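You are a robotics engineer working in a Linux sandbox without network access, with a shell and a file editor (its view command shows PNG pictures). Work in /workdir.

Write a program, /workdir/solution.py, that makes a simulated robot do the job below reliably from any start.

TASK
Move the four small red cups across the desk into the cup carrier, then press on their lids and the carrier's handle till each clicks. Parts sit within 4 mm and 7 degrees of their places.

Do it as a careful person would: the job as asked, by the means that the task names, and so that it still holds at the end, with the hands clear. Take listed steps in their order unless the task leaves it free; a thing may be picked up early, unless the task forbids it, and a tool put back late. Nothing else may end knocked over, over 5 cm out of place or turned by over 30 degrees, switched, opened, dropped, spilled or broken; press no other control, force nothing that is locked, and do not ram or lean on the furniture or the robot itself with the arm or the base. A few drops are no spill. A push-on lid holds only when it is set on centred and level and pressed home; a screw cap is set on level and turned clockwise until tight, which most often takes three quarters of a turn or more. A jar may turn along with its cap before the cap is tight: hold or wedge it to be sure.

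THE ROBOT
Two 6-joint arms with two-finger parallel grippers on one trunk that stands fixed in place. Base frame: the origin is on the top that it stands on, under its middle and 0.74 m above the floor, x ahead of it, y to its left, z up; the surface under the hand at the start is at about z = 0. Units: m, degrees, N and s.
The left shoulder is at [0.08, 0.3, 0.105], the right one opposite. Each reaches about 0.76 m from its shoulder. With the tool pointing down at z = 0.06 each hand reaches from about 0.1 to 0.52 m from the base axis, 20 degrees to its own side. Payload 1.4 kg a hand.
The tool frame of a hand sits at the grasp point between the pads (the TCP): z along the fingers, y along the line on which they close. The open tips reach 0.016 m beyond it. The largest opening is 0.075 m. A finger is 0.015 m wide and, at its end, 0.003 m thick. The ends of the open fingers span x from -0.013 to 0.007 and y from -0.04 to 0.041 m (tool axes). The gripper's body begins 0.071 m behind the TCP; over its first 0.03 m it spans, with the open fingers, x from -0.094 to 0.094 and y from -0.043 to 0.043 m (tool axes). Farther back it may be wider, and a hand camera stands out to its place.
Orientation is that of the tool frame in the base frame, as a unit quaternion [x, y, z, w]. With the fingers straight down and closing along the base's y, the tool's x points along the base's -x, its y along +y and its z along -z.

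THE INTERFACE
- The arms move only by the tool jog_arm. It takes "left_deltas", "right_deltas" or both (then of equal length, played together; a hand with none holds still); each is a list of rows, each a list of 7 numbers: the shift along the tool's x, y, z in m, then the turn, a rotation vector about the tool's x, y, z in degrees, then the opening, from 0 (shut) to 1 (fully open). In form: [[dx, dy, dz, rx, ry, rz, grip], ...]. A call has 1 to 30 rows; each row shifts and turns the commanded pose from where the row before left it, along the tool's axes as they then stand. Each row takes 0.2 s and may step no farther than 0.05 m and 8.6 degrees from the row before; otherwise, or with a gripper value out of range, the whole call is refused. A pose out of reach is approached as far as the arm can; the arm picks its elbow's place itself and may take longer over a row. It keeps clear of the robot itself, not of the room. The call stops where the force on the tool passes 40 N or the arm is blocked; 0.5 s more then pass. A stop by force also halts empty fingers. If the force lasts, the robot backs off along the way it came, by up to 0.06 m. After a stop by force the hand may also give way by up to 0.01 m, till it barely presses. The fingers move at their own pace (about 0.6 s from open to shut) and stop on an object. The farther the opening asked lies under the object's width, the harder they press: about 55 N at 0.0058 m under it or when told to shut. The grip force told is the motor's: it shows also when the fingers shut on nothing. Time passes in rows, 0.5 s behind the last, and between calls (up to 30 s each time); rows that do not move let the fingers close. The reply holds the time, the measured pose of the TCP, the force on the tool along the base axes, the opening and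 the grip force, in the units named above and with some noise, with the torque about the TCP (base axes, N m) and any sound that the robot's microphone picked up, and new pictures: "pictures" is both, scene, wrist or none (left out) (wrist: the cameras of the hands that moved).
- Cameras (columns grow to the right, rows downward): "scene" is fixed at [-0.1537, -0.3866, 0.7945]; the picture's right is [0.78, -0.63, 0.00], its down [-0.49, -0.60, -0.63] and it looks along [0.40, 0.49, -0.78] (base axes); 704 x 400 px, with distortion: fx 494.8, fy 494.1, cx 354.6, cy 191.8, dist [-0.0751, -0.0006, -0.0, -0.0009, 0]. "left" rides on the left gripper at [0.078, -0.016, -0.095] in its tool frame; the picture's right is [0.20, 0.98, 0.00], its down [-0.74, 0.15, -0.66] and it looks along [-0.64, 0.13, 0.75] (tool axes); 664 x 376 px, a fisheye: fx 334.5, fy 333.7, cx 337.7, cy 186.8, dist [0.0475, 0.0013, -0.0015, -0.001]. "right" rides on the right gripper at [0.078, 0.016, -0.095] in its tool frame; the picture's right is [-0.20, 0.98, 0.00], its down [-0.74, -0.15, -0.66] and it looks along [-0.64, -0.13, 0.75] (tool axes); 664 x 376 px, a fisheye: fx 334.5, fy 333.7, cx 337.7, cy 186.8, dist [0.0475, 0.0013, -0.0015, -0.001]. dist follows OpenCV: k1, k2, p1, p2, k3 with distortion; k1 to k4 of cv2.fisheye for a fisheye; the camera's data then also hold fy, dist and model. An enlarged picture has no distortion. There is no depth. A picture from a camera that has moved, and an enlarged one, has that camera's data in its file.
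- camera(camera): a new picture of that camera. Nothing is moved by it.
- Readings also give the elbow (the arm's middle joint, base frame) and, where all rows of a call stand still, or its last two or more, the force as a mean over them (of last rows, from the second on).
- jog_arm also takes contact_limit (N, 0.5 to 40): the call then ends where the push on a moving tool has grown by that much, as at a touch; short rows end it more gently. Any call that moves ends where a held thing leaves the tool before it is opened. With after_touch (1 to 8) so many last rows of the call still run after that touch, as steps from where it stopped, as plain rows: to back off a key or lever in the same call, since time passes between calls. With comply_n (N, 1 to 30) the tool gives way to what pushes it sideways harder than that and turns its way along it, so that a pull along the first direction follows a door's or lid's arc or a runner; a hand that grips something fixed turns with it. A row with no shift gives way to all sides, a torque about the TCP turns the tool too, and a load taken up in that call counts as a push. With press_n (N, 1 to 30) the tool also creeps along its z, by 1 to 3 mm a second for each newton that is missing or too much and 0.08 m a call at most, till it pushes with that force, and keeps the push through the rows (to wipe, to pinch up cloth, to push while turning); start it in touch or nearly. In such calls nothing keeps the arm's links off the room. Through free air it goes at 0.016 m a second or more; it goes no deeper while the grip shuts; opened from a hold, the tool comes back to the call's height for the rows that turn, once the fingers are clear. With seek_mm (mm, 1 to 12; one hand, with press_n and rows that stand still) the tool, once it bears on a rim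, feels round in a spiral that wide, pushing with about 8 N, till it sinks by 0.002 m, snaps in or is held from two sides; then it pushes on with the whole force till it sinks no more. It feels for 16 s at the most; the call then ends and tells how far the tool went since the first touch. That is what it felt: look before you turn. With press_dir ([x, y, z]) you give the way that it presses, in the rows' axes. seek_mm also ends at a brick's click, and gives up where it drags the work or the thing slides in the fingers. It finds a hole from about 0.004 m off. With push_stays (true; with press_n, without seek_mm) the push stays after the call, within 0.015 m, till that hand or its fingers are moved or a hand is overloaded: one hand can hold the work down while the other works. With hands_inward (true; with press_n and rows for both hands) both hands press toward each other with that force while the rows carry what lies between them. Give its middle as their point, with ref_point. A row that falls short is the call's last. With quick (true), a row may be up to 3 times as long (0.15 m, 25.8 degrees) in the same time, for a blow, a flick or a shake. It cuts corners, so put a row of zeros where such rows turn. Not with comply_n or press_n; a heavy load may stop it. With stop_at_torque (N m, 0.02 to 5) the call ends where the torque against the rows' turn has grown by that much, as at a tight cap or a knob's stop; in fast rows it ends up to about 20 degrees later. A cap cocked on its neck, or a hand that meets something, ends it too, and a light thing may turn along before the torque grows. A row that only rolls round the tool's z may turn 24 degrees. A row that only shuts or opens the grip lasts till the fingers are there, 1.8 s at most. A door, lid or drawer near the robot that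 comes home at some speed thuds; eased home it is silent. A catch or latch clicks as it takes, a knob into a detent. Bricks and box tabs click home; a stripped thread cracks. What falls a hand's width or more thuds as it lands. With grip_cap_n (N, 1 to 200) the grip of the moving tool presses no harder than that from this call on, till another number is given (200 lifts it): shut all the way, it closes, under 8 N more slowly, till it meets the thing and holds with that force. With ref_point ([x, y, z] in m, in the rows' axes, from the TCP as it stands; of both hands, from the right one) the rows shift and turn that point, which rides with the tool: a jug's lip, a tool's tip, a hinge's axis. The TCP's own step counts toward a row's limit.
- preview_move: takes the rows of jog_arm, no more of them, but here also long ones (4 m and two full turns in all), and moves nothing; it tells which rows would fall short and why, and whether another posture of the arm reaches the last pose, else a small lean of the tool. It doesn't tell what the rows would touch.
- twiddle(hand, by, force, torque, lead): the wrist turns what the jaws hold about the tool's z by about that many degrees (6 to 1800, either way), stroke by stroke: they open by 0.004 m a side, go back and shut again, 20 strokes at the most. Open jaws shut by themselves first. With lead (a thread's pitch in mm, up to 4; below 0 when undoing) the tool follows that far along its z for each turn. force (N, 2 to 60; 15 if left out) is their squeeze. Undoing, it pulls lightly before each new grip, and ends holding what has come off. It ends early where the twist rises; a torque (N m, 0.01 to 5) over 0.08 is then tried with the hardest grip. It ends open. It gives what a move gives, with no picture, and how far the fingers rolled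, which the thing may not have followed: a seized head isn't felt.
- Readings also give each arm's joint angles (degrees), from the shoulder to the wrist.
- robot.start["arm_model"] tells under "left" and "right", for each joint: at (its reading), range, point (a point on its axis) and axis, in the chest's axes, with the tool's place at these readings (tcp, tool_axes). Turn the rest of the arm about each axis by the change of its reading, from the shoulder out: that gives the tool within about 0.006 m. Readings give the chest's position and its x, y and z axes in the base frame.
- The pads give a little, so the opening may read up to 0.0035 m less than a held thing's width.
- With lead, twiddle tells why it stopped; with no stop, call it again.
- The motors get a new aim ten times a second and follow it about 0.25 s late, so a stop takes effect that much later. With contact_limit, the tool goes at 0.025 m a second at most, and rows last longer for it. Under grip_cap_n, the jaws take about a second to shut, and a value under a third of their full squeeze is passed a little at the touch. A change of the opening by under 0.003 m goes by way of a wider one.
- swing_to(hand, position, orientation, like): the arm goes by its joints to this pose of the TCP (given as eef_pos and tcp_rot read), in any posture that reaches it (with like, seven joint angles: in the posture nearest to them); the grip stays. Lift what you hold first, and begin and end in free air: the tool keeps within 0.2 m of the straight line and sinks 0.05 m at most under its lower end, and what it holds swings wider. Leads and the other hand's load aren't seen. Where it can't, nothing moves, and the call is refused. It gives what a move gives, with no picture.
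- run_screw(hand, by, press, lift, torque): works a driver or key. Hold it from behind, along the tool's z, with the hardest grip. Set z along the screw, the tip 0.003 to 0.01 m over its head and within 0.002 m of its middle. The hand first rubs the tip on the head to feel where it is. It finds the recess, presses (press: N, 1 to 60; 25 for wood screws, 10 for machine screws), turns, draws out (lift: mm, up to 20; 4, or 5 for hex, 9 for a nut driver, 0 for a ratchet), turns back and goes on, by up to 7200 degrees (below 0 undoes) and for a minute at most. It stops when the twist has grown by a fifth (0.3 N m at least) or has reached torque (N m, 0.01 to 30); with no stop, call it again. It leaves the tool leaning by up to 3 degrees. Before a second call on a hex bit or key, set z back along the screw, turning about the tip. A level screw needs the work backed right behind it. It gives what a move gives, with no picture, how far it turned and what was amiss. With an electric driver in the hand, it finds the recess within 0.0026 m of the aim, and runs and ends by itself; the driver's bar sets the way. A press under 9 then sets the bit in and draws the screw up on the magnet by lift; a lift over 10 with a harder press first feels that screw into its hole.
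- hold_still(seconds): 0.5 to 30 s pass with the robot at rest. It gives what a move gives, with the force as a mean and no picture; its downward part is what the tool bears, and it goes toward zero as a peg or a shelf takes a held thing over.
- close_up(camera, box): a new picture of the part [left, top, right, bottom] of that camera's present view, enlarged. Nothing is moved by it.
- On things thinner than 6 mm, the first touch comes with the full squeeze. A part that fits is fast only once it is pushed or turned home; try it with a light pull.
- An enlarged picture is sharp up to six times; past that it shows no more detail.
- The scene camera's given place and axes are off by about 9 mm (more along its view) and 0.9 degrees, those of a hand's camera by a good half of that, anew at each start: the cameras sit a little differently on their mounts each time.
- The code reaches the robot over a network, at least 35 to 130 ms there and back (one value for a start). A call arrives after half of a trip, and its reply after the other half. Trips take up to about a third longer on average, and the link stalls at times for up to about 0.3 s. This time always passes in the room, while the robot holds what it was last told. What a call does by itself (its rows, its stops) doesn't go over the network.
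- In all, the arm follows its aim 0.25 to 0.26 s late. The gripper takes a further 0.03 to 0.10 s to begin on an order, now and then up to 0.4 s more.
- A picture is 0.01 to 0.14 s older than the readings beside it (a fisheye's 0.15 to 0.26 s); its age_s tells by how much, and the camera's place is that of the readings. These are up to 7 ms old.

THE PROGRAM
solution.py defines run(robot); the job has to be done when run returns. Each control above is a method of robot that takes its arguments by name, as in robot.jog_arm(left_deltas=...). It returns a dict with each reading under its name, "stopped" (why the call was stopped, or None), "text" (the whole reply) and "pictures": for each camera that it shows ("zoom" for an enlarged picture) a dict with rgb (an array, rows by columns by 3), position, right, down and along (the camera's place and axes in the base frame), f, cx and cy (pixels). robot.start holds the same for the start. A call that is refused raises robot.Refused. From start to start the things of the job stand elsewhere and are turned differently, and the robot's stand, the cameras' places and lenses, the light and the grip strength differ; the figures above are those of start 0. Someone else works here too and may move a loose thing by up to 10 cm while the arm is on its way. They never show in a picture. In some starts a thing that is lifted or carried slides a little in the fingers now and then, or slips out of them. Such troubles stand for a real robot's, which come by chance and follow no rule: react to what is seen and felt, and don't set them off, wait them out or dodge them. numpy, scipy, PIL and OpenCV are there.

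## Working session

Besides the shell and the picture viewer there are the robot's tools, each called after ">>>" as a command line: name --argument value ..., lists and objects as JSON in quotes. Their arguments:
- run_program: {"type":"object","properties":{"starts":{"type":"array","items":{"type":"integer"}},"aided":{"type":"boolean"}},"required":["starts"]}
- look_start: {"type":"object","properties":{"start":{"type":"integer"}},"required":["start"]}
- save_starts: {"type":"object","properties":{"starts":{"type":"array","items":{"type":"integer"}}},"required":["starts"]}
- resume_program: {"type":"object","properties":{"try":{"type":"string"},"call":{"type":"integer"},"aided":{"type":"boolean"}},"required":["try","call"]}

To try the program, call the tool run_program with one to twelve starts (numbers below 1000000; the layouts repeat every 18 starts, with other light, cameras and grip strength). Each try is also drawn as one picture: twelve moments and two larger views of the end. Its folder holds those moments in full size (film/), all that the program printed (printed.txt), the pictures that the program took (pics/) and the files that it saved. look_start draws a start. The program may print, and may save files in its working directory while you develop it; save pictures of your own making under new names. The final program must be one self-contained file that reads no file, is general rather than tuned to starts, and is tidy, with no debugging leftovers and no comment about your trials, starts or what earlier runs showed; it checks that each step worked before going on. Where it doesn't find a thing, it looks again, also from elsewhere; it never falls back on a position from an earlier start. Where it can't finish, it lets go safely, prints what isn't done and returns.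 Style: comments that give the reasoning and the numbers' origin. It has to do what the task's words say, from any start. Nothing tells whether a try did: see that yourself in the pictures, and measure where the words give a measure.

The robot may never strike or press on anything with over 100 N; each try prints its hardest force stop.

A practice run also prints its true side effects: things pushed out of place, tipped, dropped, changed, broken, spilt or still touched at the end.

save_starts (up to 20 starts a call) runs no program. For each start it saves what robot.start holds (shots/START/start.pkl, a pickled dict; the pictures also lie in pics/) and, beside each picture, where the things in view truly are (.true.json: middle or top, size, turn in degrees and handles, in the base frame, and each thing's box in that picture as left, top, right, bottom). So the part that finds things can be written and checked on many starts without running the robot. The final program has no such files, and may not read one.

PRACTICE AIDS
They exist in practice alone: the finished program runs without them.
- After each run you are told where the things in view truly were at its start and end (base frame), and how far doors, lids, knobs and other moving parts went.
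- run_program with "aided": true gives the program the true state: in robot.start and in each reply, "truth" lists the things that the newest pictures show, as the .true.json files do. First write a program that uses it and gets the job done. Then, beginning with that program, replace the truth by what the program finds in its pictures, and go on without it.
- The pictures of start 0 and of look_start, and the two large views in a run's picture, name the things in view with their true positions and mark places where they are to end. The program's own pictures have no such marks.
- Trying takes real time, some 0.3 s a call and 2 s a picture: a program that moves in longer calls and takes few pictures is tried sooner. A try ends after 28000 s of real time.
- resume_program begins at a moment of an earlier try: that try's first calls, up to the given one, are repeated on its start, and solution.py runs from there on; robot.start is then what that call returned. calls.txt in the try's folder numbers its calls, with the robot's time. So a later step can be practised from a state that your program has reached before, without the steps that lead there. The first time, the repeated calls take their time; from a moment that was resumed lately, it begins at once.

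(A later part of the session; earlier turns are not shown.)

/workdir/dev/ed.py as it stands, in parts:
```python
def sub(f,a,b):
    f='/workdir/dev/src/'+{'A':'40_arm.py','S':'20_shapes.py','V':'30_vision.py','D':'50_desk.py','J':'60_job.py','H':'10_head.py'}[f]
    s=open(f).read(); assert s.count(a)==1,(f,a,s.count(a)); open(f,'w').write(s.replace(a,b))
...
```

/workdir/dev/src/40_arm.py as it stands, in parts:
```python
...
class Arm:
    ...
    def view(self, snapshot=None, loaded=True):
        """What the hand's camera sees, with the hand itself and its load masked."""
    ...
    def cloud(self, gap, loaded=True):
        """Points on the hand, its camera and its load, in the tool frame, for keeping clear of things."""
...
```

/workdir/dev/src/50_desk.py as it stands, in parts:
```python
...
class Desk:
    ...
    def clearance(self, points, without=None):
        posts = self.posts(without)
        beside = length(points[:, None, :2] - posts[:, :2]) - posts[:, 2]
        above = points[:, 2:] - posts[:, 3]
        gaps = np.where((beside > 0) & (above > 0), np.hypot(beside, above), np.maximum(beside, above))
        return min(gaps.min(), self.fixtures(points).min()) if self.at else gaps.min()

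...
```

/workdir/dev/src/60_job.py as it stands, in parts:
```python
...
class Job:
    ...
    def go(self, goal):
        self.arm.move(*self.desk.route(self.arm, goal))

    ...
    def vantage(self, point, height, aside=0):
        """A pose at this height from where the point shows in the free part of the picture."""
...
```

```bash
cd /workdir/dev; cat src/60_job.py; cat build.sh; cat debug.py
```

```text
# ----------------------------------------------------------------------------------------- job

class Job:
    high = 0.18                                # the fingertips pass over the handle, the tallest thing
    patience = 20                              # setbacks before the job is given up
    tries = 4                                  # misses at a seat before the part is grasped anew

    def __init__(self, robot):
        self.robot, self.desk = robot, Desk()
        self.left, self.right = Arm(robot, 'left'), Arm(robot, 'right')
        self.arm = self.left                   # the arm at work; the other one waits at its side
        self.origin, self.seat = None, None    # where its load comes from, and where it is to go
        self.misses = 0                        # how often that load has not gone in
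        self.visits = []                       # which arm went for a thing, and where

    # Looking about.

    def lookout(self, bearing, aside=0, radius=0.18):
        """A high pose from where the camera sees outward; the bearing counts toward the other arm."""
        way = -DEG if self.arm is self.left else DEG
        p = self.arm.base + radius * turn(bearing * way * Z) @ X + self.high * Z
        return Pose(p, pointing((bearing + aside) * way, 10 * DEG))

    def go(self, goal):
        self.arm.move(*self.desk.route(self.arm, goal))

    def park(self):
        self.go(self.lookout(-25, radius=0.22))

    def use(self, arm):
        """Makes this the arm at work."""
        if arm is not self.arm:
            self.park()
            self.arm = arm
        if not arm.awake:
            self.wake()

    def wake(self):
        """Looks round, and calibrates the camera by its fingers and the joints by the carrier."""
        arm, desk, snapshots, sightings = self.arm, self.desk, [], []
        for bearing in (-20, 10, 40) if arm is self.left else (-10, 20, 50):
            self.go(self.lookout(bearing))
            arm.wait(1)
            snapshots.append(arm.snapshot())
        arm.calibrate(snapshots)
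        seen = place = self.find_carrier()
        # Sightings from far and near, and with the hand turned, tell the joints' errors apart.
        snapshots.insert(0, arm.snapshot())
        for aside in (-35, 35):
            self.go(self.vantage(seen(desk.carrier.height * Z), self.high, aside))
            snapshots.append(arm.snapshot())
        # The arms' readings differ by a centimetre or two; much more means that the carrier was moved.
        known = desk.at is not None and length((seen.p - desk.at.p)[:2]) < 0.04
        for snapshot in snapshots[:1] + snapshots[:0:-1]:
            view = arm.view(snapshot)
            found = view.fit(desk.carrier, place, (0.01, 0.01, 0.01, 0.03, 0.03, 0.04), 0.022)
            if found.support > desk.carrier.support and found.seen > 0.3:
                sightings.append((snapshot, view.pose.inverse() @ found))
                place = arm.anchor(sightings, desk.at if known else seen, known)
        if not sightings:
            raise Setback('the carrier is not where it was')
        desk.at = place
        desk.home = desk.at.p if desk.home is None else desk.home
        for snapshot in snapshots[1:]:
            desk.note_all(arm.view(snapshot))
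        arm.awake = True

    def find_carrier(self):
        """The carrier's pose as seen from here, or else from one lookout after another."""
        desk = self.desk
        yaws = np.arange(-45, 45, 6) * DEG + (heading(desk.at.R[:, 0]) if desk.at else 0)
        for place in (None, (20,), (45,), (65,), (40, 0, 0.26), (10, 0, 0.26)):
            if place:
                self.go(self.lookout(*place))
            view = self.arm.view()
            # A wrist that is off by 4 degrees makes it seem 0.018 m higher or lower.
            for rise in (0, -0.018, 0.018):
                for pose in view.find(desk.carrier, (0.1, 0.52, -0.2, 0.42), MAT + rise, yaws):
                    # The plate looks the same every quarter turn; only the slot tells which way it lies.
                    slot = grid((-0.0055, 0.0055), (0,), (desk.carrier.height,))
                    quarters = [pose, pose @ Pose(R=turn(np.pi / 2 * Z))][:1 if desk.at else 2]
                    return max(quarters, key=lambda quarter: view.cues_at(quarter(slot))[:, DARK].sum())
        raise Failed('the carrier was not found')

    def track(self, view, search):
        """Measures the carrier anew; tells whether it was about where it had been."""
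        desk = self.desk
        seen = view.fit(desk.carrier, desk.at, (0.006, 0.006, 0.005, 0.012, 0.012, 0.025), search)
        if seen.support > 0.45:
            desk.at = seen
        return seen.support > 0.45

    def survey(self):
        """Lifts both hands over everything, parks the right one, and finds the things of the job."""
        for arm in (self.left, self.right):
            arm.move(arm.pose.moved((self.high - arm.pose.p[2]) * Z - 0.02 * X))
        self.arm = self.right
        self.use(self.left)
        self.glance()
        # The tall things must be known before a hand goes low.
        self.look_for(CUP)
        self.look_for(HANDLE)

    def glance(self):
        """Adds what the fixed camera shows; the carrier in its picture tells how far off it sits."""
        desk, picture = self.desk, self.robot.start['pictures']['scene']
        corners = View(picture, camera_pose(picture)).pixels(grid(desk.area[:2], desk.area[2:], (0, 0.1)))
        size = picture['rgb'].shape[1::-1]
        box = np.r_[np.clip(corners.min(0), 0, size), np.clip(corners.max(0), 0, size)]
        picture = self.robot.close_up(camera='scene', box=[int(side) for side in box])['pictures']['zoom']
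        view = View(picture, camera_pose(picture))
        seen = view.fit(desk.carrier, desk.at, (0.02, 0.02, 0.015, 0.012, 0.012, 0.02), 0.045)
        if seen.support > 0.55:
            view.pose = desk.at @ seen.inverse() @ view.pose
            desk.note_all(view, trusted=False)

    def look_for(self, shape):
        """Looks from one place after another, until a loose thing is known for each of the shape's seats."""
        left, right, desk = self.left, self.right, self.desk
        # The last ones look across, at what stands close to the arm's foot or in the hand's shadow.
        places = [(left, 40), (left, 0), (left, 70), (left, -35), (right, 50), (right, 15), (right, 80),
                  (left, -30, 80, 0.25), (left, 30, -80, 0.25), (left, 35, 70, 0.3)]
        for arm, *place in places:
            if not desk.lacks(shape):
                return
            self.use(arm)
            self.go(self.lookout(*place))
            desk.note_all(arm.view())
            if desk.lacks(shape):
                self.glance()
        if not desk.loose[shape]:
            raise Failed(f'no loose {shape.name} was found')

    def vantage(self, point, height, aside=0):
        """A pose at this height from where the point shows in the free part of the picture."""
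        arm, poses = self.arm, []
        yaw = arm.bearing(point) + aside * DEG
        for back in np.arange(0, 0.2, 0.008):
            pose = Pose(point * (1, 1, 0) - back * turn(yaw * Z) @ X + height * Z, pointing(yaw, 10 * DEG))
            if poses and length((pose.p - arm.base)[:2]) < 0.17:
                break
            with suppress(Setback):
                poses.append(arm.reachable(pose)[0])
                # The picture begins 9 degrees off the tool's z axis, and the fingers begin at 35.
                if swing(Z, unit((poses[-1].inverse()(point) - arm.mount.p) * (1, 0, 1)))[1] < -24 * DEG:
                    break
        if not poses:
            raise Setback(f'the {arm.side} hand cannot look at {point.round(3)}')
        return poses[-1]

    def look_at(self, point, height, aside=0):
        """The view of a point from this height, or from as much higher as keeps the hand 0.015 m clear."""
        arm, pose = self.arm, self.vantage(point, height, aside)
        while pose.p[2] < self.high and self.desk.clearance(pose(arm.cloud(arm.gap))) < 0.015:
            pose = self.vantage(point, pose.p[2] + 0.015, aside)
        self.go(pose)
        return arm.view()

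    def sits(self, view, seat):
        """Whether the view shows the seat's part at its place, to within the task's 4 mm and 7 degrees."""
        place = self.desk.at @ Pose(seat.place)
        seen = view.fit(seat.shape, place, [0.003] * 3 + [0.06] * 3, 0.004)
        # A bare rim has nearly a lid's outline, but not its colour.
        return (seen.support > 0.45 and length(seen.p - place.p) < 0.004 and length(seen.less(place)[3:]) < 7 * DEG
                and (seat.shape is not LID or view.coloured(LID, seen)))

    def review(self):
        """Looks down on the carrier, and corrects the list of what sits in it or has fallen on it."""
        desk, seats = self.desk, self.desk.carrier.seats
        height = self.high + 0.03 + 0.02 * (self.arm.load is HANDLE)
        view = self.look_at(desk.at(0.065 * Z), height)
        if not self.track(view, 0.014):
            desk.at = self.find_carrier()
            view = self.look_at(desk.at(0.065 * Z), height)
            self.track(view, 0.014)
        if self.arm.load:
            return
        # A part that had been seated counts as gone only if it fails to show from other sides too.
        shown = {seat for seat in seats if self.sits(view, seat)}
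        for aside in (-35, 35):
            # Under a lid a cup hardly shows.
            shown |= {cup for cup, lid in zip(seats[:4], seats[4:]) if lid in shown}
            if doubtful := [seat for seat in seats if seat.filled and seat not in shown]:
                view = self.look_at(desk.at(0.065 * Z), height, aside)
                self.track(view, 0.014)
                shown |= {seat for seat in doubtful if self.sits(view, seat)}
        # Only a click fills a seat for a lid or the handle; a cup needs none.
        for seat in seats:
            seat.filled = seat in shown and (seat.filled or seat.shape is CUP)
        desk.note_all(view)
        for shape, z in ((CUP, desk.carrier.height), (LID, CUP.height)):
            if desk.lacks(shape):
                desk.note(view, shape, around(desk.at.p, desk.carrier.radius), desk.at.p[2] + z)

    # Taking.

    def choose(self, shape):
        """Which arm takes which loose thing to which seat."""
        desk, seats, options = self.desk, self.desk.carrier.empty(shape), []
        # The left arm reaches every seat. It fills the far holes first, so that it never reaches over a cup,
        # and leaves the lids near the right arm for last.
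        away = self.left.base if shape is CUP else self.right.base
        far = max(seats, key=lambda seat: length(desk.at(seat.place) - away))
        near = min(seats, key=lambda seat: length(desk.at(seat.place) - self.right.base))
        for thing in desk.loose[shape]:
            # Each visit in vain makes another thing or the other arm likelier; changing arms costs about as much.
            left, right = (desk.grasp(arm, thing, seat)[0] + 2 * (arm is self.right)
                           + 2 * sum(other is arm and length(place - thing.p) < 0.03 for other, place in self.visits)
                           for arm, seat in ((self.left, far), (self.right, near)))
            # The right arm goes first, since it reaches only the nearer seats.
            if right < left:
                options.append((right - 10 - 10 * (left == np.inf), self.right, thing, near))
            elif left < np.inf:
                options.append((left + 10 * length(thing.p - self.left.base), self.left, thing, far))
        if not options:
            desk.loose[shape] = []
            raise Setback(f'no {shape.name} is within reach')
        _, arm, thing, seat = min(options, key=lambda option: option[0])
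        self.visits.append((arm, thing.p))
        return arm, thing, seat

    def fetch(self, shape):
        """Chooses a loose thing, looks at it from close by, and picks it up."""
        desk = self.desk
        if not desk.loose[shape]:
            self.look_for(shape)
        arm, thing, self.seat = self.choose(shape)
        self.use(arm)
        view = self.look_at(thing(shape.height / 2 * Z), max(thing.p[2], MAT) + shape.height + 0.06)
        desk.forget(shape, thing.p)
        found = desk.note(view, shape, around(thing.p, 0.03), thing.p[2])
        desk.note_all(view)
        if not found:
            desk.vacant.append(thing.p)
            raise Setback(f'a {shape.name} is not where it was')
        hold = desk.grasp(arm, found[0], self.seat)[1]
        if not hold:
            raise Setback(f'a {shape.name} is out of the {arm.side} hand\'s reach')
        self.take(shape, found[0], hold)

    def follow(self, shape, thing, search):
        """The thing's pose in a new picture."""
        now = self.arm.view().fit(shape, thing, (0.006, 0.006, 0.004, 0.04, 0.04, 0.04), search)
        if now.support < 0.55 * shape.support:
            self.desk.forget(shape, thing.p)
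            raise Setback(f'a {shape.name} is not where it was')
        return now

    def take(self, shape, thing, hold):
        """Brings the open fingers down round the thing in steps, looking before each, and lifts it."""
        arm = self.arm
        over = shape.height + 0.019 - hold.p[2]                    # the rise that puts the tips at its top
        self.desk.tried.append(gripping_frame(shape, thing) @ hold)
        self.go((gripping_frame(shape, thing) @ hold).moved((over + 0.025) * Z))
        thing = self.follow(shape, thing, 0.014)
        arm.settle((gripping_frame(shape, thing) @ hold).moved((over + 0.005) * Z), 0.002)
        thing = self.follow(shape, thing, 0.008)
        # The tips stay off the desk while the hand is centred: there they would stick.
        lift = 0.006 * Z * (shape is LID)
        for _ in range(2):
            arm.settle((gripping_frame(shape, thing) @ hold).moved(lift), 0.0014)
            thing = self.follow(shape, thing, 0.005)
            grasp = gripping_frame(shape, thing) @ hold
            if length((grasp.p + lift - arm.pose.p) * (1, 1, 0.5)) < 0.0026:
                break
        if shape is LID:
            arm.move(grasp.moved(-0.0045 * Z), step=0.006, touch=True)
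        arm.held, arm.width = arm.pose.inverse() @ gripping_frame(shape, thing), np.median(shape.widths)
        if shape is not HANDLE:                # a round thing's y axis is taken along the closing line
            arm.held.R = arm.held.R @ turn((heading(arm.held.R[1]) - np.pi / 2) * Z)
        self.origin = arm.pose @ arm.held
        # Under 8 N the fingers close slowly, and do not flick what the first of them meets.
        arm.fingers(0, grip_cap_n=CUP.squeeze)
        arm.fingers(0, grip_cap_n=shape.squeeze)
        self.desk.forget(shape, thing.p)
        if not shape.gaps[0] < arm.gap < shape.gaps[1]:
            raise Setback(f'the fingers did not close on the {shape.name}')
        arm.load = shape
        arm.move(arm.pose.moved(0.028 * Z), step=0.012)
< truncated lines 280-285 >
...= 0

    def inspect(self, sunk=0.0):
        """Measures how the load sits in the fingers; returns the view, with the load masked."""
        arm, shape = self.arm, self.arm.load
        snapshot = arm.snapshot()
        view, tool = arm.view(snapshot, loaded=False), arm.pose
        # Between flat pads it stays centred; it can slide along them and swing about the closing line.
        # A lid can also ride up one of them.
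        spread = (0.003, 0.002, 0.003, 0.06 if shape is LID else 0.02, 0.06, 0.02)

        def best(guesses, widths, search):
            fits = [(view.fit(Squeezed(shape, width, sunk), guess, spread, search, tool.R), width)
                    for guess in guesses for width in widths]
            return max(fits, key=lambda fit: fit[0].merit)

        seen, width = best([tool @ arm.held], shape.widths, 0.005)
        if seen.support < 0.65:
            guesses = [(tool @ Pose(R=turn(angle * DEG * Y)) @ arm.held).moved(slide * Z)
                       for angle, slide in grid(range(-30, 31, 6), (-0.016, 0, 0.016))]
            seen, width = best([best([seen, *guesses], [arm.width], 0.012)[0]], shape.widths, 0)
        if seen.support < 0.45 or shape is LID and abs(seen.R[:, 2] @ tool.R[:, 1]) > np.sin(8 * DEG):
            self.misses += 2
            raise Setback(f'the {shape.name} does not sit in the fingers as it should')
        arm.held, arm.width = tool.inverse() @ seen, width
        return arm.view(snapshot)

    # Placing.

    def carry(self, rise):
        """The tool pose at which the load stands square over its seat, turned no more than needed."""
        arm = self.arm
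        # Should the pictures mislead, later tries feel round the seat by about the width of its chamfer.
        aside = 0.0018 * turn(self.misses * np.pi / 2 * Z) @ X * (self.misses > 1)
        place, load = self.desk.at @ Pose(self.seat.place + aside + rise * Z), arm.pose @ arm.held
        if arm.load is HANDLE:
            axes = place.R @ turn(np.pi * Z * (place.R[:, 0] @ load.R[:, 0] < 0))
        else:
            axes = turn(swing(load.R[:, 2], place.R[:, 2])) @ load.R
        return Pose(place.p, axes) @ arm.held.inverse()

    def offset(self):
        """Where the load's foot is, from its seat."""
        return self.desk.at.inverse()(self.arm.pose(self.arm.held.p)) - self.seat.place

    def approach(self):
        """Like carry at the seat, with the hand turned about a round load to where it has most room."""
        arm, place, level = self.arm, self.desk.at(self.seat.place), self.carry(0)
        options, cloud = [], arm.cloud(arm.gap + 0.012, loaded=False)
        for aside in () if arm.load is HANDLE else np.arange(-45, 46, 15):
            spin = turn((arm.bearing(place) + aside * DEG - heading(-level.R[:, 0])) * Z)
            tool = Pose(place + spin @ (level.p - place), spin @ level.R)
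            if arm.solve(tool.moved((arm.load.entry + 0.008) * Z)) is not None:
                options.append((abs(aside) / 30 - 1000 * min(self.desk.clearance(tool(cloud), place), 0.012), tool))
        return min(options, key=lambda option: option[0])[1] if options else level

    def align(self):
        """Brings the load's foot down over its seat in stages, looking before each."""
        arm, entry, stages = self.arm, self.arm.load.entry, self.arm.load.stages
        self.go(self.approach().moved((entry + stages[0]) * Z))
        for count in range(1, len(stages) + 4):
            # Lower down, the shadows in the cup would be taken for a lid's own edges.
            view = self.inspect() if arm.load is not LID or count == 1 else arm.view()
            if not self.track(view, 0.014 if count == 1 else 0.005):
                raise Setback('the carrier is not where it was')
            last = count >= len(stages) - 1
            aim = self.carry(entry + stages[min(count, len(stages) - 1)])
            miss = aim(arm.held.p) - arm.pose(arm.held.p)
            # The joints stick and slip by 0.3 degrees, or 1.3 mm: less than that cannot be made up for.
            if last and length(miss[:2]) < 0.0013 and abs(miss[2]) < 0.008:
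                break
            arm.settle(aim, 0.0008 if last else 0.0014, arm.held.p)

    def astray(self):
        """Whether the load has been driven aside, as it is where it rides on the edge of its seat."""
        return length(self.offset()[:2]) > 0.005

    def enter(self):
        """Lowers the handle's tab into its slot, pushing with 10 N at the most; tells whether it went in."""
        for depth in (0.006, 0.009, 0.012, 0.016, 0.017):
            self.arm.move(self.carry(HANDLE.entry - depth), step=0.005, touch=True)
            if self.astray() or self.offset()[2] < HANDLE.entry - 0.005:
                return not self.astray()
        return False

    def lower(self):
        """Lowers a cup into its hole, and on to just over the floor; tells whether it got there."""
        # A cup that is caught slides in the fingers at 3 N, which is lost in the friction: only the camera tells.
        for rise, step in ((CUP.entry - 0.009, 0.005), (0.003, 0.008)):
            self.arm.move(self.carry(rise), step=step)
            self.track(self.inspect(sunk=CUP.entry - rise), 0.004)
            if self.astray() or self.offset()[2] > rise + 0.007:
                return False
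        return True

    def press(self):
        """Presses the load home, harder each time up to about 20 N; tells whether it clicked."""
        arm, clicks = self.arm, self.arm.clicks
        try:
            for depth in (0, 0.008, 0.016, 0.026):
                if arm.clicks == clicks and arm.force[2] < 25 and not self.astray():
                    arm.move(self.carry(-depth), step=0.012 if depth else 0.005, touch=True)
            arm.move(arm.pose)                 # takes the push off, or the hand would lunge when it lets go
        except Setback:
            if arm.clicks == clicks:
                raise
        return arm.clicks > clicks

    def let_go(self, height):
        """Opens the fingers a little, rises to this height, and only there opens them wide."""
        arm = self.arm
        arm.load = None
        # A last step of only a few millimetres would not be made, so it is made at once.
        gap = arm.gap + 0.013 if arm.gap < 0.057 else arm.opening
        if arm.grip < 1:
            arm.fingers(gap)
        if arm.pose.p[2] < height - 0.01:
            arm.move(arm.pose.moved((height - arm.pose.p[2]) * Z), step=0.015)
        if arm.grip < 1:
            arm.fingers(arm.opening)

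    def put(self):
        """Brings the load home, lets go of it, and checks that it stays."""
        shape, seat = self.arm.load, self.seat
        self.align()
        if not (self.lower() if shape is CUP else (shape is LID or self.enter()) and self.press()):
            self.misses += 1
            raise Setback(f'the {shape.name} did not go home')
        seat.filled = True
        self.let_go(self.desk.at(seat.place)[2] + shape.height + 0.04)
        view = self.arm.view()
        if not (self.track(view, 0.006) and self.sits(view, seat)):
            raise Setback(f'the {shape.name} is not seen in its seat')

    def put_back(self):
        """Sets the load down where it was taken from."""
        arm, shape = self.arm, self.arm.load
        self.go((self.origin @ arm.held.inverse()).moved(0.035 * Z))
        with suppress(Setback):
            self.inspect()
        tool = self.origin @ arm.held.inverse()
        arm.settle(tool.moved(0.022 * Z), 0.001, arm.held.p)
        arm.move(tool.moved(-0.003 * Z), step=0.008, touch=True)
        arm.move(arm.pose)
        self.desk.loose[shape].append(self.origin)
        self.let_go(self.high)

    # The whole job.

    def recover(self):
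        """Gets the hand clear after a setback, and finds out how things stand."""
        arm, desk = self.arm, self.desk
        arm.wait(4)                            # fingers that have lost their load shut meanwhile
        if arm.load:
            arm.move(arm.pose.moved(max(arm.load.entry + 0.03 - self.offset()[2], 0.02) * Z), step=0.012)
            # A new grasp may do better; the handle has only the one, and stands badly by itself.
            if self.misses < self.tries or arm.load is HANDLE:
                return self.track(arm.view(), 0.014) or self.review()
            self.put_back()
        self.let_go(self.high)
        if arm.awake:
            desk.note_all(arm.view())
            self.review()
        for seat in desk.carrier.empty()[:1]:
            self.look_for(seat.shape)

    def work(self):
        """Fills the seats in the task's order, and looks them all over at the end."""
        carrier = self.desk.carrier
        while carrier.empty():
            if not self.arm.load:
                self.fetch(carrier.empty()[0].shape)
            self.put()
            if not carrier.empty():
                self.review()

    def persist(self):
        """Works on through setbacks; returns why it gave up, or None."""
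        for setbacks in range(self.patience):
            try:
                if not self.left.awake:
                    self.survey()
                elif setbacks:
                    self.recover()
                return self.work()
            except Failed as failure:
                return failure
            except Exception as setback:       # a refused call or a fit that breaks down is a setback too
                reason = setback
                print(f'Trying again: {setback}.')
        return reason

    def withdraw(self):
        """Leaves the hand empty and clear of the work."""
        for _ in range(3):
            try:
                if self.arm.load:
                    self.put_back()
                self.let_go(self.high)
                return self.park()
            except Exception as setback:
                print(f'While withdrawing: {setback}.')


def run(robot):
    job = Job(robot)
    reason = job.persist()
    job.withdraw()
    names = [seat.shape.name for seat in job.desk.carrier.empty()]
    if reason:
        print(f'Not done, since {reason}. Not in place: {", ".join(names) or "none known"}.')
    else:
        print('Done: the four cups are in the carrier, and their lids and the handle have clicked home.')
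#!/bin/bash
cd /workdir; cat dev/src/[0-9]*.py "$@" > solution.py; python3 -c "import ast;ast.parse(open('solution.py').read())"


# ---- development wrapper ----
import pickle as _pk, traceback as _tb, sys as _sys, time as _time
_f = open('log.txt', 'w'); _V = []; _N = [0]; _JOB = []; _CALLS = []
def _fmt(x): return str(np.round(x, 1).tolist()).replace(' ', '') if isinstance(x, np.ndarray) else str(x)
def P(*a): print(*map(_fmt, a), file=_f, flush=True)
def _who(n=2):
    out = []; f = _sys._getframe(n)
    while f and len(out) < 2:
        nm = f.f_code.co_name
        if nm[0] not in '_<' and nm not in ('jog', 'snapshot', 'run', 'wait', 'best'): out.append(nm)
        f = f.f_back
    return '<'.join(out)
class _Proxy:
    def __init__(s, r): s._r = r; s.start = r.start; s.Refused = r.Refused
    def __getattr__(s, name):
        def _call(**k):
            r = getattr(s._r, name)(**k); _N[0] += 1; _CALLS.append((name, k, {a: b for a, b in r.items() if a != 'pictures'}))
            side = 'right' if 'right_deltas' in k or k.get('camera') == 'right' else 'left'
            extra = [l for l in r['text'].split('\n') if l and not l.startswith(('left_', 'right_', 'chest', 'time', 'left joints', 'right joints'))]
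            if name == 'jog_arm':
                P(f'#{_N[0]}', r['time'], side[0], _who(), f'n{len(k[side + "_deltas"])}', np.array(r[side + '_eef_pos']) * 1e3, 'F', np.array(r[side + '_contact_force']), 'gap %.1f %.0fN' % (r[side + '_finger_gap'] * 1e3, r[side + '_gripper_force']),
                  *[f'{a}={b}' for a, b in k.items() if not a.endswith(('deltas', 'dir'))], r['stopped'] or '', *extra)
            elif name not in ('camera', 'close_up'): P(f'#{_N[0]}', name, *extra)
            return r
        return _call
_vi = View.__init__
def _init(s, picture, pose):
    _vi(s, picture, pose); s.n = _N[0]; s.pic = picture; s.fits = []; _flush(); _V.append(s)
View.__init__ = _init
_fit = View.fit
def _myfit(s, shape, guess, spread, search=0.0, axes=np.eye(3)):
    p = _fit(s, shape, guess, spread, search, axes); w = _who()
    if not w.startswith('find') or p.support > shape.support:
        P(f'   v{s.n}', w, getattr(shape, 'name', 0) or (f'held{shape.scale[1]:.3f}' if hasattr(shape, 'scale') else 'fingers'), p.p * 1e3, 'd', (p.p - guess.p) * 1e3, 'tilt', swing(Z, p.R[:, 2])[:2] / DEG, 'yaw %.1f' % (heading(p.R[:, 0]) / DEG), 'sup %.2f/%.2f seen %.2f' % (p.support, p.merit, p.seen), 'sd', p.spread[:3] * 1e3)
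        Pn, Nn, Cn = s.outline(shape, p); off, sc, found, shown = s.edges(Pn, Nn, Cn, 2)
        s.fits.append((type(shape).__name__, p.p, p.R, s.pixels(Pn)[shown], (found & (np.abs(off) < 1))[shown], guess.p, guess.R))
    return p
View.fit = _myfit
_DUMP = []
def _flush():
    while _V:
        v = _V.pop(0)
        if not v.fits and (not v.n or v.pic is _JOB[0].robot.start['pictures']['scene']): continue
        _DUMP.append(dict(n=v.n, pic={k: x for k, x in v.pic.items() if k != 'rgb'}, jpg=cv2.imencode('.png', v.pic['rgb'])[1], p=v.pose.p, R=v.pose.R, fits=v.fits, hidden=np.packbits(v.cues[..., HIDDEN] > 0)))
_mv = Arm.move
def _move(s, *c, **k):
    _mv(s, *c, **k); e = c[-1]
    _f.seek(_f.tell() - 1); P(' err', (s.pose.p - e.p) * 1e3, 'rot', turn_vector(s.pose.R @ e.R.T) / DEG, *(['off', _JOB[0].offset() * 1e3] if s.load and length(_JOB[0].offset()) < 0.05 else []))
Arm.move = _move
_nd = Arm.nudge
def _nudge(s, e, J):
    _nd(s, e, J); _f.seek(_f.tell() - 1); P(' e', length(e[:2]).round(1), length(e).round(1), 'went', s.went / DEG)
Arm.nudge = _nudge
def _sb(s, *a):
    Exception.__init__(s, *a)
    if _who().split('<')[0] != 'reachable' or 'route' not in _who(): P('!!', *a, _who())
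Setback.__init__ = _sb
_ji = Job.__init__
def _jinit(s, robot): _ji(s, robot); _JOB.append(s)
Job.__init__ = _jinit
_run = run
def run(robot):
    t = _time.process_time()
    try: _run(_Proxy(robot))
    except BaseException: P(*[l.strip() for l in _tb.format_exc().splitlines() if not l.startswith('    ')][-5:]); print(_tb.format_exc().splitlines()[-1])
    finally:
        _flush(); _pk.dump(_DUMP, open('views.pkl', 'wb')); _pk.dump(({a: b for a, b in robot.start.items() if a != 'pictures'}, _CALLS), open('calls.pkl', 'wb'))
        for a in (_JOB[0].left, _JOB[0].right): P(a.side, 'bend', a.bend / DEG, 'offset', a.offset * 1e3, 'mount', a.mount.p * 1e3, 'clicks', a.clicks, 'fric', a.friction)
        P('cpu', round(_time.process_time() - t), 'calls', _N[0])
_print = print
def print(*a, **k):
    e = _sys.exc_info()[1]
    if e is not None and not isinstance(e, Setback): P('!! EXC', *[l.strip() for l in _tb.format_exc().splitlines() if not l.startswith('    ')][-5:])
    _print(*a, **k)
```

```bash
cd /workdir/dev; cat ed.py; sed -n 275,290p src/60_job.py; python3 - <<'E'
from ed import *
sub('J','''        arm, pose = self.arm, self.vantage(point, height, aside)
        while pose.p[2] < self.high and self.desk.clearance(pose(arm.cloud(arm.gap))) < 0.015:
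            pose = self.vantage(point, pose.p[2] + 0.015, aside)
        self.go(pose)
        return arm.view()
''','''        for level in np.arange(height, max(height, self.high) + 0.01, 0.015):
            pose = self.vantage(point, level, aside)
            if self.desk.clearance(pose(self.arm.cloud(self.arm.gap))) > 0.015:
                break
        self.go(pose)
        return self.arm.view()
''')
E
./build.sh dev/debug.py; cat lg.sh; grep -n '!!' $(ls -d ../*/*025*69* 2>/dev/null | head -1)/log.txt; ls ..
```

```text
def sub(f,a,b):
    f='/workdir/dev/src/'+{'A':'40_arm.py','S':'20_shapes.py','V':'30_vision.py','D':'50_desk.py','J':'60_job.py','H':'10_head.py'}[f]
    s=open(f).read(); assert s.count(a)==1,(f,a,s.count(a)); open(f,'w').write(s.replace(a,b))
def cut(f,a,b,new):
    """replace from the start of a up to the start of b"""
    f='/workdir/dev/src/'+{'A':'40_arm.py','S':'20_shapes.py','V':'30_vision.py','D':'50_desk.py','J':'60_job.py','H':'10_head.py'}[f]
    s=open(f).read(); assert s.count(a)==1,(f,a,s.count(a)); i=s.index(a); j=s.index(b,i+1); open(f,'w').write(s[:i]+new+s[j:])
        self.desk.forget(shape, thing.p)
        if not shape.gaps[0] < arm.gap < shape.gaps[1]:
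            raise Setback(f'the fingers did not close on the {shape.name}')
        arm.load = shape
        arm.move(arm.pose.moved(0.028 * Z), step=0.012)
        # If it does not sit as it was meant to, it is set down again at once.
        meant, self.misses = arm.held, self.tries
        self.inspect()
        if shape is not HANDLE and length(arm.held.less(meant)[:5] / (0.008, 0.008, 0.008, 0.2, 0.2)) > 1:
            raise Setback(f'the {shape.name} slid in the fingers')
        self.misses = 0

    def inspect(self, sunk=0.0):
        """Measures how the load sits in the fingers; returns the view, with the load masked."""
        arm, shape = self.arm, self.arm.load
        snapshot = arm.snapshot()
#!/bin/bash
# lg.sh run:start from to [all]  (call numbers); of the fits of a held part only the best is shown
d=$(ls -d /workdir/runs/$(printf %03d ${1%%:*})_start${1##*:})
python3 - $d/log.txt $2 $3 "$4" <<'PY'
import sys,re
n=0; best=None
def flush():
    global best
    if best: print(best[1]+(' (%d)'%best[3]))
    best=None
for l in open(sys.argv[1]):
    l=re.sub(r' sd \[.*','',l.rstrip())[:200]
    m=re.match(r'#(\d+)|   v(\d+)',l)
    if m: n=int(m.group(1) or m.group(2))
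    if not int(sys.argv[2])<=n<=int(sys.argv[3]): continue
    if 'find<note' in l and not sys.argv[4]: continue
    if re.search(r' held[01]',l):
        merit=float(re.search(r'sup \S+/(\S+)',l).group(1))
        if best and best[2]!=n: flush()
        c=best[3]+1 if best else 1
        best=(merit,l,n,c) if not best or merit>best[0] else (*best[:3],c)
        continue
    flush(); print(l)
flush()
PY
620:!! the cup did not go home put<work
816:!! the cup did not go home put<work
956:!! the cup did not go home put<work
1337:!! a lid is not where it was follow<take
1419:!! the handle did not go home put<work
dev
pics
runs
shots
solution.py
start0
```

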